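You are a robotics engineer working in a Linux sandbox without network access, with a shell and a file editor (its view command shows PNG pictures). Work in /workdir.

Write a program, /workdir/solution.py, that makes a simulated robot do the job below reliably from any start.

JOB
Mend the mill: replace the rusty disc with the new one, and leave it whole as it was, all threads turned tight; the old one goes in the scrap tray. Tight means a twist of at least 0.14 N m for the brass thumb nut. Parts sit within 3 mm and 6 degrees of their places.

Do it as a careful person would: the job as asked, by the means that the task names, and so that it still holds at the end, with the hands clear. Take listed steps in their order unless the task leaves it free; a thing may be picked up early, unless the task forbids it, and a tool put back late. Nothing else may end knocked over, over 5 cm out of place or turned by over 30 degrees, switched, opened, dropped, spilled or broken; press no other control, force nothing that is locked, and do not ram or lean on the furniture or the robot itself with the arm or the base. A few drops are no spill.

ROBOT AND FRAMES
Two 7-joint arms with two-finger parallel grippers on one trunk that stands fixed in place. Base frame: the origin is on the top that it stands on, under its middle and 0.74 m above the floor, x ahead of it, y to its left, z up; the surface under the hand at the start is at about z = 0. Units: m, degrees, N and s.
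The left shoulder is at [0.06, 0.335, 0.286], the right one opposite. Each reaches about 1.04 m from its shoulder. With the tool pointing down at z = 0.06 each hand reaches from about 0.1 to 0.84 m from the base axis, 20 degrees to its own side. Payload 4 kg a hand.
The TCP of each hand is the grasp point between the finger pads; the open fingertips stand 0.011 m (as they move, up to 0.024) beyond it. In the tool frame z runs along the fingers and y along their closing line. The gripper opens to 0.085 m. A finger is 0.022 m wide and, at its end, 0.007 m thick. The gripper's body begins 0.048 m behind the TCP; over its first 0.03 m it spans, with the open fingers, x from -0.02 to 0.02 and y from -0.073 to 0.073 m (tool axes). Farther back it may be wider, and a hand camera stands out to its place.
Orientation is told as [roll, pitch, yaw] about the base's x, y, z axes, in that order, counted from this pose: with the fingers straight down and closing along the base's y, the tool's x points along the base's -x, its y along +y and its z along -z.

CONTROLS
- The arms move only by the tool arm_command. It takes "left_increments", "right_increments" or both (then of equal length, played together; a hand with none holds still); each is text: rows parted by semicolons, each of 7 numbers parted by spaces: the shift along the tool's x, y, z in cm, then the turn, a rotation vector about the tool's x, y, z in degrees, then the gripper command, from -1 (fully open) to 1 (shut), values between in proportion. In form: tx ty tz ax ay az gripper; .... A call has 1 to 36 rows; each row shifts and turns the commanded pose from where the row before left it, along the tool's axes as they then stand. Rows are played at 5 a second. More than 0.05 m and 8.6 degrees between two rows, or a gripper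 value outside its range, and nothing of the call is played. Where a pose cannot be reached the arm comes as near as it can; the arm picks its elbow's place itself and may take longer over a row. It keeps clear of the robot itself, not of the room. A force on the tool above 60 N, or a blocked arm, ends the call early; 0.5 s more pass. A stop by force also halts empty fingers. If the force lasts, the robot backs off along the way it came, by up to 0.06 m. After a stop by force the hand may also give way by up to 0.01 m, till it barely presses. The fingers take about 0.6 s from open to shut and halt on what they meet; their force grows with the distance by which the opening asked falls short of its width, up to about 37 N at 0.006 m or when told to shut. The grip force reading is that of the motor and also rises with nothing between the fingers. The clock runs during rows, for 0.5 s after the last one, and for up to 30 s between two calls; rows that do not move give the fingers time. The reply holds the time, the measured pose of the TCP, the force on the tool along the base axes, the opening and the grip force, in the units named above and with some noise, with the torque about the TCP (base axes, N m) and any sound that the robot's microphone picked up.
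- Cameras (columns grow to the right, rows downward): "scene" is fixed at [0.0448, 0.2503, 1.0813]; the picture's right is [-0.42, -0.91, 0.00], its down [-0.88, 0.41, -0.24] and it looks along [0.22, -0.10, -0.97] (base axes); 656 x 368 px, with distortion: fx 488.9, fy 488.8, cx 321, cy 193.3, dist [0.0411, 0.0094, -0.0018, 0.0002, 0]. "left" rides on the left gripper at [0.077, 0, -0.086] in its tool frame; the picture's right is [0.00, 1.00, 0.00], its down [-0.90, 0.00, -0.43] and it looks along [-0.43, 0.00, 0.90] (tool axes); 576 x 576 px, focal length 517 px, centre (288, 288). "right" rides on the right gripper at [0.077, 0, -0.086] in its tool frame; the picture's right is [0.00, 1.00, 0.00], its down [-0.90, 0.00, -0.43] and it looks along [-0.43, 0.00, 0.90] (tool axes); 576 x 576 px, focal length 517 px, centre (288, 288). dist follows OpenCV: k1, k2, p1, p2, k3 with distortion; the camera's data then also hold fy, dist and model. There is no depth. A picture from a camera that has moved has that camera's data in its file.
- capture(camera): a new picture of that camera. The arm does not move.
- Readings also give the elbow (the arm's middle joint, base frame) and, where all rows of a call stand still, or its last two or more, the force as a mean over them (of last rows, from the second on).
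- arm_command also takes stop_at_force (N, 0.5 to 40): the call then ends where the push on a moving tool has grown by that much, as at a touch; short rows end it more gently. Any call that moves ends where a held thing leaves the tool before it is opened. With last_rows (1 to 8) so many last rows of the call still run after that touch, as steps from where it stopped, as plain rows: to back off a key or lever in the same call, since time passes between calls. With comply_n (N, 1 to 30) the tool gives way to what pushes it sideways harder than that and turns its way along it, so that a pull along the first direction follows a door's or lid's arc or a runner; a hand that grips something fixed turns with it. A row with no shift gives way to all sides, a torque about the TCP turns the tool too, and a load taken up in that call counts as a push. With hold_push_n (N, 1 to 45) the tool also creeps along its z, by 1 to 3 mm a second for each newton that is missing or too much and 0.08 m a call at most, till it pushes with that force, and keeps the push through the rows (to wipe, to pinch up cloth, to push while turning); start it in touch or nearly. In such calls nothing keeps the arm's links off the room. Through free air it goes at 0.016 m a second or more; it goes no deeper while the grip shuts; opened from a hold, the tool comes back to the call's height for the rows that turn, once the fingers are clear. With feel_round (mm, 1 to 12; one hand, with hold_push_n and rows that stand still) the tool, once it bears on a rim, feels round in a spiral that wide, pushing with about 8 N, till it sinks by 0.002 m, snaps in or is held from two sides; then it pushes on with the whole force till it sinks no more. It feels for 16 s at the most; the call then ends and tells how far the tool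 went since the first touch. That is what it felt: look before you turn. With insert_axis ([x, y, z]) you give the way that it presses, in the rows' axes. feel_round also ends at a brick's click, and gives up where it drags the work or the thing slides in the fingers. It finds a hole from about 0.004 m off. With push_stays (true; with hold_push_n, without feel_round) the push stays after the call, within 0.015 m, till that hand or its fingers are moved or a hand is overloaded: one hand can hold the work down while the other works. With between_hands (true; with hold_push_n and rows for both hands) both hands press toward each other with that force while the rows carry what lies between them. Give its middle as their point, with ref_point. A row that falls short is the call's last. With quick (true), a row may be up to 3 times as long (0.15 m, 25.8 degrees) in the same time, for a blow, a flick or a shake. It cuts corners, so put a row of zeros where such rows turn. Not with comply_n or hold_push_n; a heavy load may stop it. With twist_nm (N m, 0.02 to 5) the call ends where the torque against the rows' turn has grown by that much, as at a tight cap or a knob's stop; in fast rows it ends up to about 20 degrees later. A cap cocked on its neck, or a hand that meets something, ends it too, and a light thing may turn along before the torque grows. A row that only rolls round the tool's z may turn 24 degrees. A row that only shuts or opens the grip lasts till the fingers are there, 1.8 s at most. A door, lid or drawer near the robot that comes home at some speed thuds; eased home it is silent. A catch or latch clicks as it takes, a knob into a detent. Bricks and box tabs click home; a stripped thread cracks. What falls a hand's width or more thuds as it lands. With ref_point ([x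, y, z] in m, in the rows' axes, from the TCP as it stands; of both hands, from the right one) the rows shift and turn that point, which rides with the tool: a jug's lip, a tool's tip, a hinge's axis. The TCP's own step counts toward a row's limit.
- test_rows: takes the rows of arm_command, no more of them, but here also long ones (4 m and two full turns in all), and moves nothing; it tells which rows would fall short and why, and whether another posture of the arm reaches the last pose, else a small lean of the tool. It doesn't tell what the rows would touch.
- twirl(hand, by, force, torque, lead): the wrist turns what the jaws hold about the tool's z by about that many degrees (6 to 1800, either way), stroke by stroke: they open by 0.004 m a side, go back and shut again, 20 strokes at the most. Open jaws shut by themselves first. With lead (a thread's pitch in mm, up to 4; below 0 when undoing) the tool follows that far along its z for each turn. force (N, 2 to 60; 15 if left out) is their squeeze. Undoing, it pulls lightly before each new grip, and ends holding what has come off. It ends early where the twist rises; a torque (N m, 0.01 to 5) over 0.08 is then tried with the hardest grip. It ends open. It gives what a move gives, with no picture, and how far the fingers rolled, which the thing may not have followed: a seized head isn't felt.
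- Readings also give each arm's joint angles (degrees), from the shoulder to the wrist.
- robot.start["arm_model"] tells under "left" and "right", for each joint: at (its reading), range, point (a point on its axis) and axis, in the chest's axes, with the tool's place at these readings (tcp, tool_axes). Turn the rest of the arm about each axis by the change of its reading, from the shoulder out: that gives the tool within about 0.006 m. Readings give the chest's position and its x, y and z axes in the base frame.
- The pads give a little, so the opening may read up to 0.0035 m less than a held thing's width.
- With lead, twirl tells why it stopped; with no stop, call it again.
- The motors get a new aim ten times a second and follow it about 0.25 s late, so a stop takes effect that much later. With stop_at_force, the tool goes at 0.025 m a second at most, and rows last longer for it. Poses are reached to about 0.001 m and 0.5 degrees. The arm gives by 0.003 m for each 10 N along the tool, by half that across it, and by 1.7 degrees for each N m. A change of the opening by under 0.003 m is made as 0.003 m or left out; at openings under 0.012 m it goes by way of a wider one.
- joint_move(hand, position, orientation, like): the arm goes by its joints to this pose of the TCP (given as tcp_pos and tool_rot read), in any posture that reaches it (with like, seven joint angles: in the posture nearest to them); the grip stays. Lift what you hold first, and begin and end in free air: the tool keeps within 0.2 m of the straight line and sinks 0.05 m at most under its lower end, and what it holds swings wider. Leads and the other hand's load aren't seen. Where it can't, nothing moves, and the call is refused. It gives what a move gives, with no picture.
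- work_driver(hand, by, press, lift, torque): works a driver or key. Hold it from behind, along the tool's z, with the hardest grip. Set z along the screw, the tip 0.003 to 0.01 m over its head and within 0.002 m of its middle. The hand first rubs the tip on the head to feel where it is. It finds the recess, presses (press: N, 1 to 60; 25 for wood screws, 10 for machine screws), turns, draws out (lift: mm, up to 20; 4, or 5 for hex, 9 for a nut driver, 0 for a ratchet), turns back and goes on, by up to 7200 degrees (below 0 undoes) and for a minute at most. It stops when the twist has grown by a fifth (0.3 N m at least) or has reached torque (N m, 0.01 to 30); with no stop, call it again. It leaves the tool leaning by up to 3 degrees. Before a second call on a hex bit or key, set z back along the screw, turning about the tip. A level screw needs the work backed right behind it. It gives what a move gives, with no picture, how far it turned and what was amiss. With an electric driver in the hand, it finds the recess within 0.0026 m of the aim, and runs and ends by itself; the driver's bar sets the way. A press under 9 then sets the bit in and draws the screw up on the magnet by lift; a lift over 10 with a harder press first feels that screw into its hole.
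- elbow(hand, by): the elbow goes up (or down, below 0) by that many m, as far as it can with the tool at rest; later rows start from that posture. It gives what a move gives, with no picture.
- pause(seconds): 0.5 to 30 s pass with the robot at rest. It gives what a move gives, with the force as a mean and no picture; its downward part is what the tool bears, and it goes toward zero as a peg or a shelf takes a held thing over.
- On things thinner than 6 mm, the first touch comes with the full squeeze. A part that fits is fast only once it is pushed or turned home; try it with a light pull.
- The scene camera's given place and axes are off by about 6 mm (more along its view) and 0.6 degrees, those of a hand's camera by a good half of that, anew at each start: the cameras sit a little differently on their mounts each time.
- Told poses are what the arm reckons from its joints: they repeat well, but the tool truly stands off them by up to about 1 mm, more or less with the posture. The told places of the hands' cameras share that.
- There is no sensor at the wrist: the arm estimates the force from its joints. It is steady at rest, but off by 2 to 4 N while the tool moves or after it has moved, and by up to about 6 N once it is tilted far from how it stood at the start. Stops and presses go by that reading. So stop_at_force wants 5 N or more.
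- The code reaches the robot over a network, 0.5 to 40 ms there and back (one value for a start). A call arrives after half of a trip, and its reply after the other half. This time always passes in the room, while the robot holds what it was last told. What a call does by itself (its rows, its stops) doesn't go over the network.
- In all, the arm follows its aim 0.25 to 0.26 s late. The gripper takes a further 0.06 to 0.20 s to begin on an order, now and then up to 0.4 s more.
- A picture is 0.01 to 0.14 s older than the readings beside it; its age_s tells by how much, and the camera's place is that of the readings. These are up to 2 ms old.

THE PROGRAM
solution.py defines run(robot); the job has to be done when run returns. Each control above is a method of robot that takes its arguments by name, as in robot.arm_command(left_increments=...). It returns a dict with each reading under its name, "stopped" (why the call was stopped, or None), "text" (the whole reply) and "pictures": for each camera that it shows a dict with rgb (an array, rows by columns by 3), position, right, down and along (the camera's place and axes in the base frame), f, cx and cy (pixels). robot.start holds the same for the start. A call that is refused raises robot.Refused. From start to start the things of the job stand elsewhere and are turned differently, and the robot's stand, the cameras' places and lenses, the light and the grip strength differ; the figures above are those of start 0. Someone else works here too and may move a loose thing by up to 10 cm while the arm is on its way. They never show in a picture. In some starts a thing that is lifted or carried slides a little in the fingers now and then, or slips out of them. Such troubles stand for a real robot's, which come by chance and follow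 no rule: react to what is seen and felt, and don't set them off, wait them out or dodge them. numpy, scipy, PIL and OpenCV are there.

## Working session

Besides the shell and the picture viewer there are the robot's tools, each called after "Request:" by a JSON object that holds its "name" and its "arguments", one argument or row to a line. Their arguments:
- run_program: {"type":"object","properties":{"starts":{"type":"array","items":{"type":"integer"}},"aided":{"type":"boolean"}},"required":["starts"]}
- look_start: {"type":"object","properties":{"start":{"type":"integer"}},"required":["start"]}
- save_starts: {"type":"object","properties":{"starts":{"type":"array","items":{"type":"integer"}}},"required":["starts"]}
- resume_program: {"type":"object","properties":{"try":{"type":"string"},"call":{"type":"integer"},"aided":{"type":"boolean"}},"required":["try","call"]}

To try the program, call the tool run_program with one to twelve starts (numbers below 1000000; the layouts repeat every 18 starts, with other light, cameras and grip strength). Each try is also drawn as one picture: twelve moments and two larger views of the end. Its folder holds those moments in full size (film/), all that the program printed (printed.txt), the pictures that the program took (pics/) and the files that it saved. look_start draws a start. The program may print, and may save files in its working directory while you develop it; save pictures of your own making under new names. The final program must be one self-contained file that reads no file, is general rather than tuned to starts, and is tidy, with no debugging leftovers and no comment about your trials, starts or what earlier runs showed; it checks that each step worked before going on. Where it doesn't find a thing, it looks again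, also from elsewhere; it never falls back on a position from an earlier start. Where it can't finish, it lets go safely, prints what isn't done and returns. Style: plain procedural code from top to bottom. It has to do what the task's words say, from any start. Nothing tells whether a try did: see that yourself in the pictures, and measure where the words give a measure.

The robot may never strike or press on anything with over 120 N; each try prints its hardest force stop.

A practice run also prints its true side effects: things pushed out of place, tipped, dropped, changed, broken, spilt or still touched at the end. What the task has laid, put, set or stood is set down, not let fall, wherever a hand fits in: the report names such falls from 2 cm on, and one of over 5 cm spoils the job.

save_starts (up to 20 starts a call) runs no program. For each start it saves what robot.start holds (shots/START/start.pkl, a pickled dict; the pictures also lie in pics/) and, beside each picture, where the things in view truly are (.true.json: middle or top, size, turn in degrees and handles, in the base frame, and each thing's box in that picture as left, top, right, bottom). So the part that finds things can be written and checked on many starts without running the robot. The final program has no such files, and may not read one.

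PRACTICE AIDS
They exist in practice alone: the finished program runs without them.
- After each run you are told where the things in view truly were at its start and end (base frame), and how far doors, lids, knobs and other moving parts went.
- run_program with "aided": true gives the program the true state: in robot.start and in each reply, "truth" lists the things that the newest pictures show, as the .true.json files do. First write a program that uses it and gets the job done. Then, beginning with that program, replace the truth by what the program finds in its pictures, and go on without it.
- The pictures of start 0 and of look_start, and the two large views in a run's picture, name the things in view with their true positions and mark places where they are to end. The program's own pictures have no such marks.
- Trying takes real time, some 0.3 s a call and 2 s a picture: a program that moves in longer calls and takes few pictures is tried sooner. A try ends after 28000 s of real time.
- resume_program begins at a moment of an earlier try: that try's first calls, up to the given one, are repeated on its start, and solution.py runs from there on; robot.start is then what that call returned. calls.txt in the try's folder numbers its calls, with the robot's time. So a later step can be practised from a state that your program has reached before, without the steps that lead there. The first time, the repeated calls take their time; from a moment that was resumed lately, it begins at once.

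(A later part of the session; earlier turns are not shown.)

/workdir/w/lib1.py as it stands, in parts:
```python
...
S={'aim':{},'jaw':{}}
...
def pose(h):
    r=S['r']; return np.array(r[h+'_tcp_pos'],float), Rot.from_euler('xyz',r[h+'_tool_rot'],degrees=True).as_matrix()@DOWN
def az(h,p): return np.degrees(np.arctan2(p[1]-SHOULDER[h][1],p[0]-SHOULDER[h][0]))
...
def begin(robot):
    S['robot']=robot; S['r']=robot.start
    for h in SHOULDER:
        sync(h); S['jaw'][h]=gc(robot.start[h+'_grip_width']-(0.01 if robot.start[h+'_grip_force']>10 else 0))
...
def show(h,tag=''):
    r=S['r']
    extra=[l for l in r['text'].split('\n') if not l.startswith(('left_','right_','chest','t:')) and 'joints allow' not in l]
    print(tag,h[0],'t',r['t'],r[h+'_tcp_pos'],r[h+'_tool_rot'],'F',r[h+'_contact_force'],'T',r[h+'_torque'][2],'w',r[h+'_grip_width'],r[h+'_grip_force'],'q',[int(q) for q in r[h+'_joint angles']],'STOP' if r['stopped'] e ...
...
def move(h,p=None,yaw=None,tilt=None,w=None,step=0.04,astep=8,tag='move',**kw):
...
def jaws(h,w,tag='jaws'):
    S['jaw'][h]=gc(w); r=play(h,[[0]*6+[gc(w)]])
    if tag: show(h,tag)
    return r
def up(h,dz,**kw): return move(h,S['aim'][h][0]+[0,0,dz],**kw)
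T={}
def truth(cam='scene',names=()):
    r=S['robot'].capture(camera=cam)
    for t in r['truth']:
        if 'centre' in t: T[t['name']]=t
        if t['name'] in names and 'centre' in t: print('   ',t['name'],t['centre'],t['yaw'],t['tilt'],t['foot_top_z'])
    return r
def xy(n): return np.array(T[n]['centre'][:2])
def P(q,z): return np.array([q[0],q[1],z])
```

```bash
cd /workdir && cat > w/e9.py <<'E'
NUT,BOWL,CRANK,OLD,NEW='brass thumb nut','food mill bowl','mill crank','rusty disc','new disc'
def run(robot):
    begin(robot); h='right'; show(h)
    p,y,t=S['aim'][h]; n=np.array([0.262,0.223]); z=0.1415
    for k in range(7):
        jaws(h,0.042,None); move(h,None,y+240,astep=24,tag=None); jaws(h,0.02,None)
        z-=0.00125*240/360
        move(h,P(n,z),y,(0,0),astep=12,tag='turn')
        if k>4: truth(h,[NUT,BOWL])
    jaws(h,0.042,None); move(h,None,y+120,astep=24,tag=None); truth(h,[NUT,BOWL,CRANK])
    S['r']=robot.twirl(hand=h,by=480,lead=1.25,torque=0.2); show(h,'twirl'); truth(h,[NUT,BOWL,CRANK])
    S['r']=robot.twirl(hand=h,by=60,lead=1.25,torque=0.2); show(h,'twirl'); truth(h,[NUT,BOWL,CRANK])
    S['r']=robot.twirl(hand=h,by=60,lead=1.25,torque=0.3); show(h,'twirl'); truth(h,[NUT,BOWL,CRANK])
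E
cat w/lib1.py w/e9.py > solution.py
```

```text
(no output)
```

Request:
{"name": "resume_program", "arguments": {
  "try": "010_start0",
  "call": 180,
  "aided": true
}}

```text
start 0: the program ran to its end; ended at 413 s after 39 calls; force stops 0; side effects: none; picture: runs/011_start0/film.png
truly, at the start (base frame, m): food mill bowl middle [0.274, 0.275, 0.059], turned -95.0 degrees; new disc middle [0.348, 0.004, 0.025], turned 13.0 degrees; mill crank middle [0.264, 0.218, 0.098], turned -95.0 degrees; brass thumb nut middle [0.265, 0.231, 0.116], turned -95.0 degrees; rusty disc middle [0.265, 0.231, 0.075], turned -95.0 degrees; scrap tray top [0.31, -0.18, 0.004], turned -90.0 degrees; crank rest middle [0.32, 0.495, 0.03], turned -90.0 degrees; leaflet middle [0.596, 0.288, 0.133], turned -98.0 degrees; scrap tray middle [0.31, -0.18, 0.011], turned -90.0 degrees
truly, at the end (base frame, m): food mill bowl middle [0.274, 0.266, 0.059], turned -100.0 degrees; new disc middle [0.262, 0.223, 0.075], turned -35.0 degrees; mill crank middle [0.259, 0.21, 0.098], turned -101.0 degrees; brass thumb nut middle [0.262, 0.223, 0.116], turned -99.0 degrees; rusty disc middle [0.312, -0.18, 0.029], turned -126.0 degrees; scrap tray top [0.31, -0.18, 0.004], turned -90.0 degrees; crank rest middle [0.32, 0.496, 0.03], turned -90.0 degrees; leaflet middle [0.596, 0.288, 0.133], turned -98.0 degrees; scrap tray middle [0.31, -0.18, 0.011], turned -90.0 degrees
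14, 67, -129]  
turn err[ 0.1 -0.3 -0.4] r t 313.9 [0.2621, 0.2227, 0.1386] [0.1, 0.1, 129.7] F [2.7, -3.3, 0.2] T 0.07 w 0.0287 29.3 q [57, 48, -25, 67, 20, 67, -133]  
turn err[-0.1  0.7  0.2] r t 325.5 [0.2619, 0.2237, 0.1384] [0.2, 0.2, 129.5] F [0.2, -3.1, 0.9] T 0.19 w 0.0287 36.8 q [57, 49, -25, 67, 20, 68, -133]  
turn err[-0.2 -0.1  1.1] r t 336.8 [0.2618, 0.2229, 0.1384] [0.1, 0.1, 129.6] F [2.3, -0.9, 0.7] T 0.08 w 0.0287 29.6 q [57, 49, -26, 67, 21, 68, -134]  
turn err[ 0.4 -0.4  1.9] r t 347.9 [0.2624, 0.2226, 0.1384] [0.0, 0.2, 129.6] F [3.0, -2.7, 0.1] T 0.06 w 0.0287 29.5 q [55, 49, -30, 67, 24, 68, -136]  
    food mill bowl [0.271, 0.267, 0.059] -96.0 0 [0.0, 0.118]
    brass thumb nut [0.262, 0.223, 0.117] 24.0 0 [0.108, 0.126]
turn err[ 0.1 -0.1  3. ] r t 359.2 [0.2621, 0.2229, 0.1387] [0.0, 0.1, 129.6] F [1.7, -3.0, -0.9] T 0.04 w 0.0287 36.4 q [57, 49, -26, 67, 21, 68, -134]  
    food mill bowl [0.271, 0.267, 0.059] -96.0 0 [0.0, 0.118]
    brass thumb nut [0.262, 0.223, 0.116] 144.0 0 [0.107, 0.125]
    food mill bowl [0.271, 0.267, 0.059] -96.0 0 [0.0, 0.118]
    mill crank [0.261, 0.21, 0.098] -96.0 2 [0.052, 0.143]
    brass thumb nut [0.262, 0.223, 0.116] 144.0 0 [0.107, 0.125]
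twirl r t 390.6 [0.2621, 0.222, 0.1386] [0.3, 0.1, -105.6] F [1.3, 0.5, 0.0] T -0.02 w 0.0444 0.1 q [54, 50, -32, 68, 26, 68, -12] STOP ['fingers rolled: 219.0', 'strokes: 4', 'stopped: the twist at the wrist rose to the torque asked for']
    food mill bowl [0.271, 0.267, 0.059] -96.0 0 [0.0, 0.118]
    mill crank [0.261, 0.21, 0.098] -96.0 2 [0.052, 0.143]
    brass thumb nut [0.262, 0.223, 0.116] -91.0 0 [0.107, 0.125]
twirl r t 402.0 [0.262, 0.222, 0.1386] [0.2, 0.1, -107.1] F [2.6, 0.6, 0.8] T 0.1 w 0.0444 0.0 q [55, 49, -31, 68, 25, 68, -13] STOP ['fingers rolled: 1.0', 'strokes: 2', 'stopped: the twist at the wrist rose to the torque asked for']
    food mill bowl [0.271, 0.267, 0.059] -96.0 0 [0.0, 0.118]
    mill crank [0.261, 0.21, 0.098] -96.0 2 [0.052, 0.143]
    brass thumb nut [0.262, 0.223, 0.116] -93.0 0 [0.107, 0.125]
twirl r t 413.3 [0.2615, 0.2221, 0.1381] [0.1, 0.1, -114.7] F [1.5, 0.6, -0.8] T 0.04 w 0.0444 0.0 q [55, 49, -29, 68, 23, 68, -20] STOP ['fingers rolled: 2.0', 'strokes: 2', 'stopped: the twist at the wrist rose to the torque asked for']
    food mill bowl [0.274, 0.266, 0.059] -100.0 0 [0.0, 0.118]
    mill crank [0.259, 0.21, 0.098] -101.0 2 [0.052, 0.143]
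    brass thumb nut [0.262, 0.223, 0.116] -99.0 0 [0.107, 0.125]
```

```bash
cd /workdir; d=$(ls -d runs/* | tail -1); cut -c1-600 $d/printed.txt; tail -12 $d/calls.txt
```

```text
 r t 281.1 [0.2621, 0.223, 0.1413] [0.0, 0.1, 129.8] F [2.2, -2.6, 3.8] T 0.15 w 0.0287 30.6 q [99, 61, 73, 69, -57, 85, -85]  ['taken']
turn err[ 0.3 -0.4 -1.9] r t 292.1 [0.2623, 0.2226, 0.1388] [0.0, 0.2, 129.6] F [1.9, -3.0, 0.5] T -0.04 w 0.0287 37.0 q [64, 46, -11, 68, 9, 66, -126]  
turn err[ 0.2 -0.3 -1.4] r t 302.9 [0.2622, 0.2227, 0.1384] [0.2, 0.3, 129.5] F [2.9, -3.7, 0.2] T -0.01 w 0.0287 28.9 q [61, 47, -18, 67, 14, 67, -129]  
turn err[ 0.1 -0.3 -0.4] r t 313.9 [0.2621, 0.2227, 0.1386] [0.1, 0.1, 129.7] F [2.7, -3.3, 0.2] T 0.07 w 0.0287 29.3 q [57, 48, -25, 67, 20, 67, -133]  
turn err[-0.1  0.7  0.2] r t 325.5 [0.2619, 0.2237, 0.1384] [0.2, 0.2, 129.5] F [0.2, -3.1, 0.9] T 0.19 w 0.0287 36.8 q [57, 49, -25, 67, 20, 68, -133]  
turn err[-0.2 -0.1  1.1] r t 336.8 [0.2618, 0.2229, 0.1384] [0.1, 0.1, 129.6] F [2.3, -0.9, 0.7] T 0.08 w 0.0287 29.6 q [57, 49, -26, 67, 21, 68, -134]  
turn err[ 0.4 -0.4  1.9] r t 347.9 [0.2624, 0.2226, 0.1384] [0.0, 0.2, 129.6] F [3.0, -2.7, 0.1] T 0.06 w 0.0287 29.5 q [55, 49, -30, 67, 24, 68, -136]  
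    food mill bowl [0.271, 0.267, 0.059] -96.0 0 [0.0, 0.118]
    brass thumb nut [0.262, 0.223, 0.117] 24.0 0 [0.108, 0.126]
turn err[ 0.1 -0.1  3. ] r t 359.2 [0.2621, 0.2229, 0.1387] [0.0, 0.1, 129.6] F [1.7, -3.0, -0.9] T 0.04 w 0.0287 36.4 q [57, 49, -26, 67, 21, 68, -134]  
    food mill bowl [0.271, 0.267, 0.059] -96.0 0 [0.0, 0.118]
    brass thumb nut [0.262, 0.223, 0.116] 144.0 0 [0.107, 0.125]
    food mill bowl [0.271, 0.267, 0.059] -96.0 0 [0.0, 0.118]
    mill crank [0.261, 0.21, 0.098] -96.0 2 [0.052, 0.143]
    brass thumb nut [0.262, 0.223, 0.116] 144.0 0 [0.107, 0.125]
twirl r t 390.6 [0.2621, 0.222, 0.1386] [0.3, 0.1, -105.6] F [1.3, 0.5, 0.0] T -0.02 w 0.0444 0.1 q [54, 50, -32, 68, 26, 68, -12] STOP ['fingers rolled: 219.0', 'strokes: 4', 'stopped: the twist at the wrist rose to the torque asked for']
    food mill bowl [0.271, 0.267, 0.059] -96.0 0 [0.0, 0.118]
    mill crank [0.261, 0.21, 0.098] -96.0 2 [0.052, 0.143]
    brass thumb nut [0.262, 0.223, 0.116] -91.0 0 [0.107, 0.125]
twirl r t 402.0 [0.262, 0.222, 0.1386] [0.2, 0.1, -107.1] F [2.6, 0.6, 0.8] T 0.1 w 0.0444 0.0 q [55, 49, -31, 68, 25, 68, -13] STOP ['fingers rolled: 1.0', 'strokes: 2', 'stopped: the twist at the wrist rose to the torque asked for']
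    food mill bowl [0.271, 0.267, 0.059] -96.0 0 [0.0, 0.118]
    mill crank [0.261, 0.21, 0.098] -96.0 2 [0.052, 0.143]
    brass thumb nut [0.262, 0.223, 0.116] -93.0 0 [0.107, 0.125]
twirl r t 413.3 [0.2615, 0.2221, 0.1381] [0.1, 0.1, -114.7] F [1.5, 0.6, -0.8] T 0.04 w 0.0444 0.0 q [55, 49, -29, 68, 23, 68, -20] STOP ['fingers rolled: 2.0', 'strokes: 2', 'stopped: the twist at the wrist rose to the torque asked for']
    food mill bowl [0.274, 0.266, 0.059] -100.0 0 [0.0, 0.118]
    mill crank [0.259, 0.21, 0.098] -101.0 2 [0.052, 0.143]
    brass thumb nut [0.262, 0.223, 0.116] -99.0 0 [0.107, 0.125]
208 354.7 s arm_command
209 359.2 s arm_command
210 359.3 s capture
211 360.4 s arm_command
212 362.8 s arm_command
213 362.8 s capture
214 390.6 s twirl
215 390.6 s capture
216 402.0 s twirl
217 402.0 s capture
218 413.3 s twirl
219 413.4 s capture
```

```bash
cd /workdir && cat > w/e10.py <<'E'
NUT,BOWL,CRANK,OLD,NEW='brass thumb nut','food mill bowl','mill crank','rusty disc','new disc'
def run(robot):
    begin(robot); h='right'
    move('left',[0.3,0.6,0.3],-90)
    move(h,[0.3,0.1,0.3],-120)
    for a in (12,8):
        for k in range(4):
            move(h,None,-40,astep=24,tag=None); up(h,-0.0008,yaw=-200,astep=a,tag='roll%d'%a)
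        move(h,[0.3,0.1,0.3]); up(h,0.02); up(h,-0.02)
    for k in range(4):
        move(h,None,-40,astep=24,tag=None); up(h,-0.002,yaw=-200,astep=12,tag='big')
    for k in range(4):
        jaws(h,0.04,None); up(h,-0.0008,tag='small'); jaws(h,0.06,None)
E
cat w/lib1.py w/e10.py > solution.py
```

```text
(no output)
```

Request:
{"name": "run_program", "arguments": {
  "starts": [0],
  "aided": true
}}

```text
start 0: the program ran to its end; ended at 103 s after 44 calls; force stops 0; side effects: none; picture: runs/012_start0/film.png
truly, at the start (base frame, m): food mill bowl middle [0.274, 0.275, 0.059], turned -95.0 degrees; new disc middle [0.348, 0.004, 0.025], turned 13.0 degrees; mill crank middle [0.264, 0.218, 0.098], turned -95.0 degrees; brass thumb nut middle [0.265, 0.231, 0.116], turned -95.0 degrees; rusty disc middle [0.265, 0.231, 0.075], turned -95.0 degrees; scrap tray top [0.31, -0.18, 0.004], turned -90.0 degrees; crank rest middle [0.32, 0.495, 0.03], turned -90.0 degrees; leaflet middle [0.596, 0.288, 0.133], turned -98.0 degrees; scrap tray middle [0.31, -0.18, 0.011], turned -90.0 degrees
truly, at the end (base frame, m): food mill bowl middle [0.274, 0.275, 0.059], turned -95.0 degrees; new disc middle [0.348, 0.004, 0.025], turned 13.0 degrees; mill crank middle [0.264, 0.218, 0.098], turned -95.0 degrees; brass thumb nut middle [0.265, 0.231, 0.116], turned -95.0 degrees; rusty disc middle [0.265, 0.231, 0.075], turned -95.0 degrees; scrap tray top [0.31, -0.18, 0.004], turned -90.0 degrees; crank rest middle [0.32, 0.495, 0.03], turned -90.0 degrees; scrap tray middle [0.31, -0.18, 0.011], turned -90.0 degrees; leaflet middle [0.596, 0.288, 0.133], turned -98.0 degrees
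, 0.0, 160.0] F [2.1, 0.5, 1.6] T 0.04 w 0.0851 0.0 q [40, 29, -36, 70, 17, 85, -94]  
move err[ 0.   0.1 -2.2] r t 33.3 [0.3, 0.1001, 0.2978] [0.1, 0.0, 160.1] F [1.3, 0.4, 0.4] T 0.07 w 0.0851 0.1 q [40, 30, -35, 73, 17, 81, -94]  
roll8 err[ 0.2  0.1 -1.1] r t 40.9 [0.3002, 0.1001, 0.2981] [0.0, -0.2, 159.9] F [0.8, 0.0, -0.2] T 0.07 w 0.0851 0.2 q [36, 31, -42, 73, 20, 82, -97]  
roll8 err[-0.5 -0.3 -0.7] r t 48.5 [0.2995, 0.0997, 0.2977] [-0.1, 0.1, 159.7] F [1.5, 0.1, 0.2] T 0.06 w 0.0851 0.0 q [35, 32, -44, 73, 22, 82, -98]  
roll8 err[0.3 0.1 0.5] r t 56.0 [0.3003, 0.1001, 0.2981] [0.0, 0.0, 160.0] F [1.5, 0.4, -0.4] T -0.05 w 0.0851 0.0 q [35, 32, -46, 73, 23, 83, -99]  
roll8 err[ 0.  -0.3  1.7] r t 63.6 [0.3, 0.0997, 0.2985] [0.0, -0.1, 159.9] F [2.3, -0.1, 1.0] T -0.03 w 0.0851 0.1 q [34, 33, -48, 73, 24, 83, -100]  
move err[ 0.1 -0.2  0.8] r t 64.4 [0.3001, 0.0998, 0.3008] [0.0, -0.1, 160.1] F [1.5, 0.3, 0.9] T 0.01 w 0.0851 0.0 q [34, 33, -48, 73, 24, 83, -99]  
move err[-0.2 -0.3  1.7] r t 65.1 [0.2998, 0.0997, 0.3217] [-0.1, -0.1, 160.1] F [1.9, 0.4, -1.5] T 0.06 w 0.0851 0.0 q [34, 32, -49, 70, 24, 87, -99]  
move err[0.  0.3 0.8] r t 65.8 [0.3, 0.1003, 0.3008] [0.0, -0.1, 160.1] F [1.0, 1.3, 1.6] T 0.11 w 0.0851 0.0 q [33, 33, -48, 72, 24, 84, -100]  
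big err[ 0.  -0.1  2.2] r t 72.2 [0.3, 0.0999, 0.3002] [0.0, -0.2, 160.0] F [1.6, -0.1, 0.8] T 0.0 w 0.0851 0.0 q [32, 34, -51, 73, 25, 84, -101]  
big err[-0.6 -0.1  2.7] r t 78.6 [0.2994, 0.0999, 0.2987] [0.1, 0.0, 159.9] F [0.5, -0.3, 0.2] T 0.2 w 0.0851 0.1 q [32, 34, -52, 73, 26, 84, -102]  
big err[-0.1  0.   3. ] r t 85.0 [0.2999, 0.1, 0.297] [0.1, -0.2, 159.8] F [1.7, 0.5, 0.2] T 0.09 w 0.0851 0.1 q [31, 35, -55, 73, 28, 85, -103]  
big err[-0.1  0.1  3.7] r t 91.4 [0.2999, 0.1001, 0.2957] [0.0, 0.0, 159.8] F [1.1, 0.0, 0.4] T 0.21 w 0.0851 0.1 q [30, 36, -57, 73, 30, 85, -104]  
small err[-0.2  0.1  3.4] r t 93.3 [0.2998, 0.1001, 0.2946] [0.0, 0.0, 159.9] F [0.9, -0.3, 0.4] T 0.26 w 0.0399 0.0 q [30, 36, -57, 73, 30, 85, -104]  
small err[-0.2  0.1  3.2] r t 96.1 [0.2998, 0.1001, 0.2936] [0.0, 0.0, 159.9] F [1.2, -0.6, -0.4] T 0.32 w 0.0399 0.0 q [30, 36, -57, 73, 30, 85, -104]  
small err[-0.2  0.1  3.9] r t 98.9 [0.2998, 0.1001, 0.2935] [0.0, 0.0, 159.9] F [1.1, -0.4, -0.5] T 0.36 w 0.0399 0.1 q [30, 36, -57, 73, 30, 85, -104]  
small err[-0.5  0.3  3.4] r t 101.7 [0.2995, 0.1003, 0.2922] [0.0, 0.0, 159.9] F [1.5, 0.2, 0.5] T 0.24 w 0.0399 0.0 q [30, 36, -57, 74, 30, 84, -105]
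```

```bash
cd /workdir; d=$(ls -d runs/* | tail -1); cut -c1-90 $d/printed.txt
cat > w/e11.py <<'E'
NUT,BOWL,CRANK,OLD,NEW='brass thumb nut','food mill bowl','mill crank','rusty disc','new disc'
def watch(cam,tag):
    old={k:v for k,v in T.items()}; truth(cam)
    for k,v in T.items():
        if k in old and np.linalg.norm(np.subtract(v['centre'],old[k]['centre']))>0.004 and k!=NEW: print('MOVED',tag,S['r']['t'],k,old[k]['centre'],old[k]['yaw'],'->',v['centre'],v['yaw'])
    if NEW in T:
        v=T[NEW]; print(tag,S['r']['t'],'disc',v['centre'],v['yaw'],v['tilt'],'rel',np.round(np.array(v['centre'])-pose('right')[0],4),'w',S['r']['right_grip_width'])
def run(robot):
    begin(robot); h='right'
    for t in robot.start['truth']:
        if 'centre' in t: T[t['name']]=t
    move('left',[0.3,0.6,0.3],-90,tag=None)
    d0=xy(NEW)
    if d0[0]>0.6: return
    for k in range(3):
        d=xy(NEW); y=az(h,d)-150
        move(h,P(d,0.2),y,(0,0),w=0.04,tag=None); watch(h,'over')
        d=xy(NEW); move(h,P(d,0.2),tag=None)
        move(h,P(d,0.05),step=0.03,tag=None); watch(h,'at')
        if np.linalg.norm(d-xy(NEW))>0.005 or T[NEW]['tilt']>10: up(h,0.15,tag=None); continue
        jaws(h,0.008,None)
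        for q,z in ((d,0.2),(d+[0,-0.12],0.2),(d,0.2),(d,0.06)):
            r=move(h,P(q,z),step=0.025,tag=None)
            if r['stopped']: show(h,'STOPPED'); break
        watch(h,'carried')
        if not r['stopped']: move(h,P(d,0.04),stop_at_force=6,step=0.004,tag=None)
        jaws(h,0.04,None); move(h,P(pose(h)[0],0.2),tag=None); watch('scene','end')
E
cat w/lib1.py w/e11.py > solution.py
```

```text
move err[-0.8  0.1  0.7] l t 3.0 [0.2992, 0.6001, 0.3007] [0.2, -0.2, -90.0] F [-1.0, 0.2,
move err[-0.1 -0.1  0.6] r t 6.8 [0.2999, 0.0999, 0.3006] [-0.2, 0.1, -120.3] F [1.8, -0.4
roll12 err[-0.5  0.2 -0.2] r t 11.7 [0.2995, 0.1002, 0.299] [-0.2, -0.1, 159.8] F [1.6, 0.
roll12 err[-0.1  0.5 -0.6] r t 18.2 [0.2999, 0.1005, 0.2978] [-0.1, 0.0, 159.9] F [1.2, 1.
roll12 err[-0.1  0.3 -1.6] r t 24.6 [0.2999, 0.1003, 0.296] [-0.2, 0.0, 159.7] F [1.2, 0.2
roll12 err[-0.1 -0.1 -2.5] r t 31.1 [0.2999, 0.0999, 0.2943] [0.0, 0.0, 159.8] F [1.0, 0.3
move err[-0.2 -0.2 -2.2] r t 31.8 [0.2998, 0.0998, 0.2978] [0.1, 0.0, 160.1] F [1.6, 0.2, 
move err[ 0.3 -0.3 -2. ] r t 32.5 [0.3003, 0.0997, 0.318] [0.0, 0.0, 160.0] F [2.1, 0.5, 1
move err[ 0.   0.1 -2.2] r t 33.3 [0.3, 0.1001, 0.2978] [0.1, 0.0, 160.1] F [1.3, 0.4, 0.4
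roll8 err[ 0.2  0.1 -1.1] r t 40.9 [0.3002, 0.1001, 0.2981] [0.0, -0.2, 159.9] F [0.8, 0.0
roll8 err[-0.5 -0.3 -0.7] r t 48.5 [0.2995, 0.0997, 0.2977] [-0.1, 0.1, 159.7] F [1.5, 0.1
roll8 err[0.3 0.1 0.5] r t 56.0 [0.3003, 0.1001, 0.2981] [0.0, 0.0, 160.0] F [1.5, 0.4, -0
roll8 err[ 0.  -0.3  1.7] r t 63.6 [0.3, 0.0997, 0.2985] [0.0, -0.1, 159.9] F [2.3, -0.1, 
move err[ 0.1 -0.2  0.8] r t 64.4 [0.3001, 0.0998, 0.3008] [0.0, -0.1, 160.1] F [1.5, 0.3,
move err[-0.2 -0.3  1.7] r t 65.1 [0.2998, 0.0997, 0.3217] [-0.1, -0.1, 160.1] F [1.9, 0.4
move err[0.  0.3 0.8] r t 65.8 [0.3, 0.1003, 0.3008] [0.0, -0.1, 160.1] F [1.0, 1.3, 1.6] 
big err[ 0.  -0.1  2.2] r t 72.2 [0.3, 0.0999, 0.3002] [0.0, -0.2, 160.0] F [1.6, -0.1, 0.
big err[-0.6 -0.1  2.7] r t 78.6 [0.2994, 0.0999, 0.2987] [0.1, 0.0, 159.9] F [0.5, -0.3, 
big err[-0.1  0.   3. ] r t 85.0 [0.2999, 0.1, 0.297] [0.1, -0.2, 159.8] F [1.7, 0.5, 0.2]
big err[-0.1  0.1  3.7] r t 91.4 [0.2999, 0.1001, 0.2957] [0.0, 0.0, 159.8] F [1.1, 0.0, 0
small err[-0.2  0.1  3.4] r t 93.3 [0.2998, 0.1001, 0.2946] [0.0, 0.0, 159.9] F [0.9, -0.3
small err[-0.2  0.1  3.2] r t 96.1 [0.2998, 0.1001, 0.2936] [0.0, 0.0, 159.9] F [1.2, -0.6
small err[-0.2  0.1  3.9] r t 98.9 [0.2998, 0.1001, 0.2935] [0.0, 0.0, 159.9] F [1.1, -0.4
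small err[-0.5  0.3  3.4] r t 101.7 [0.2995, 0.1003, 0.2922] [0.0, 0.0, 159.9] F [1.5, 0.2
```

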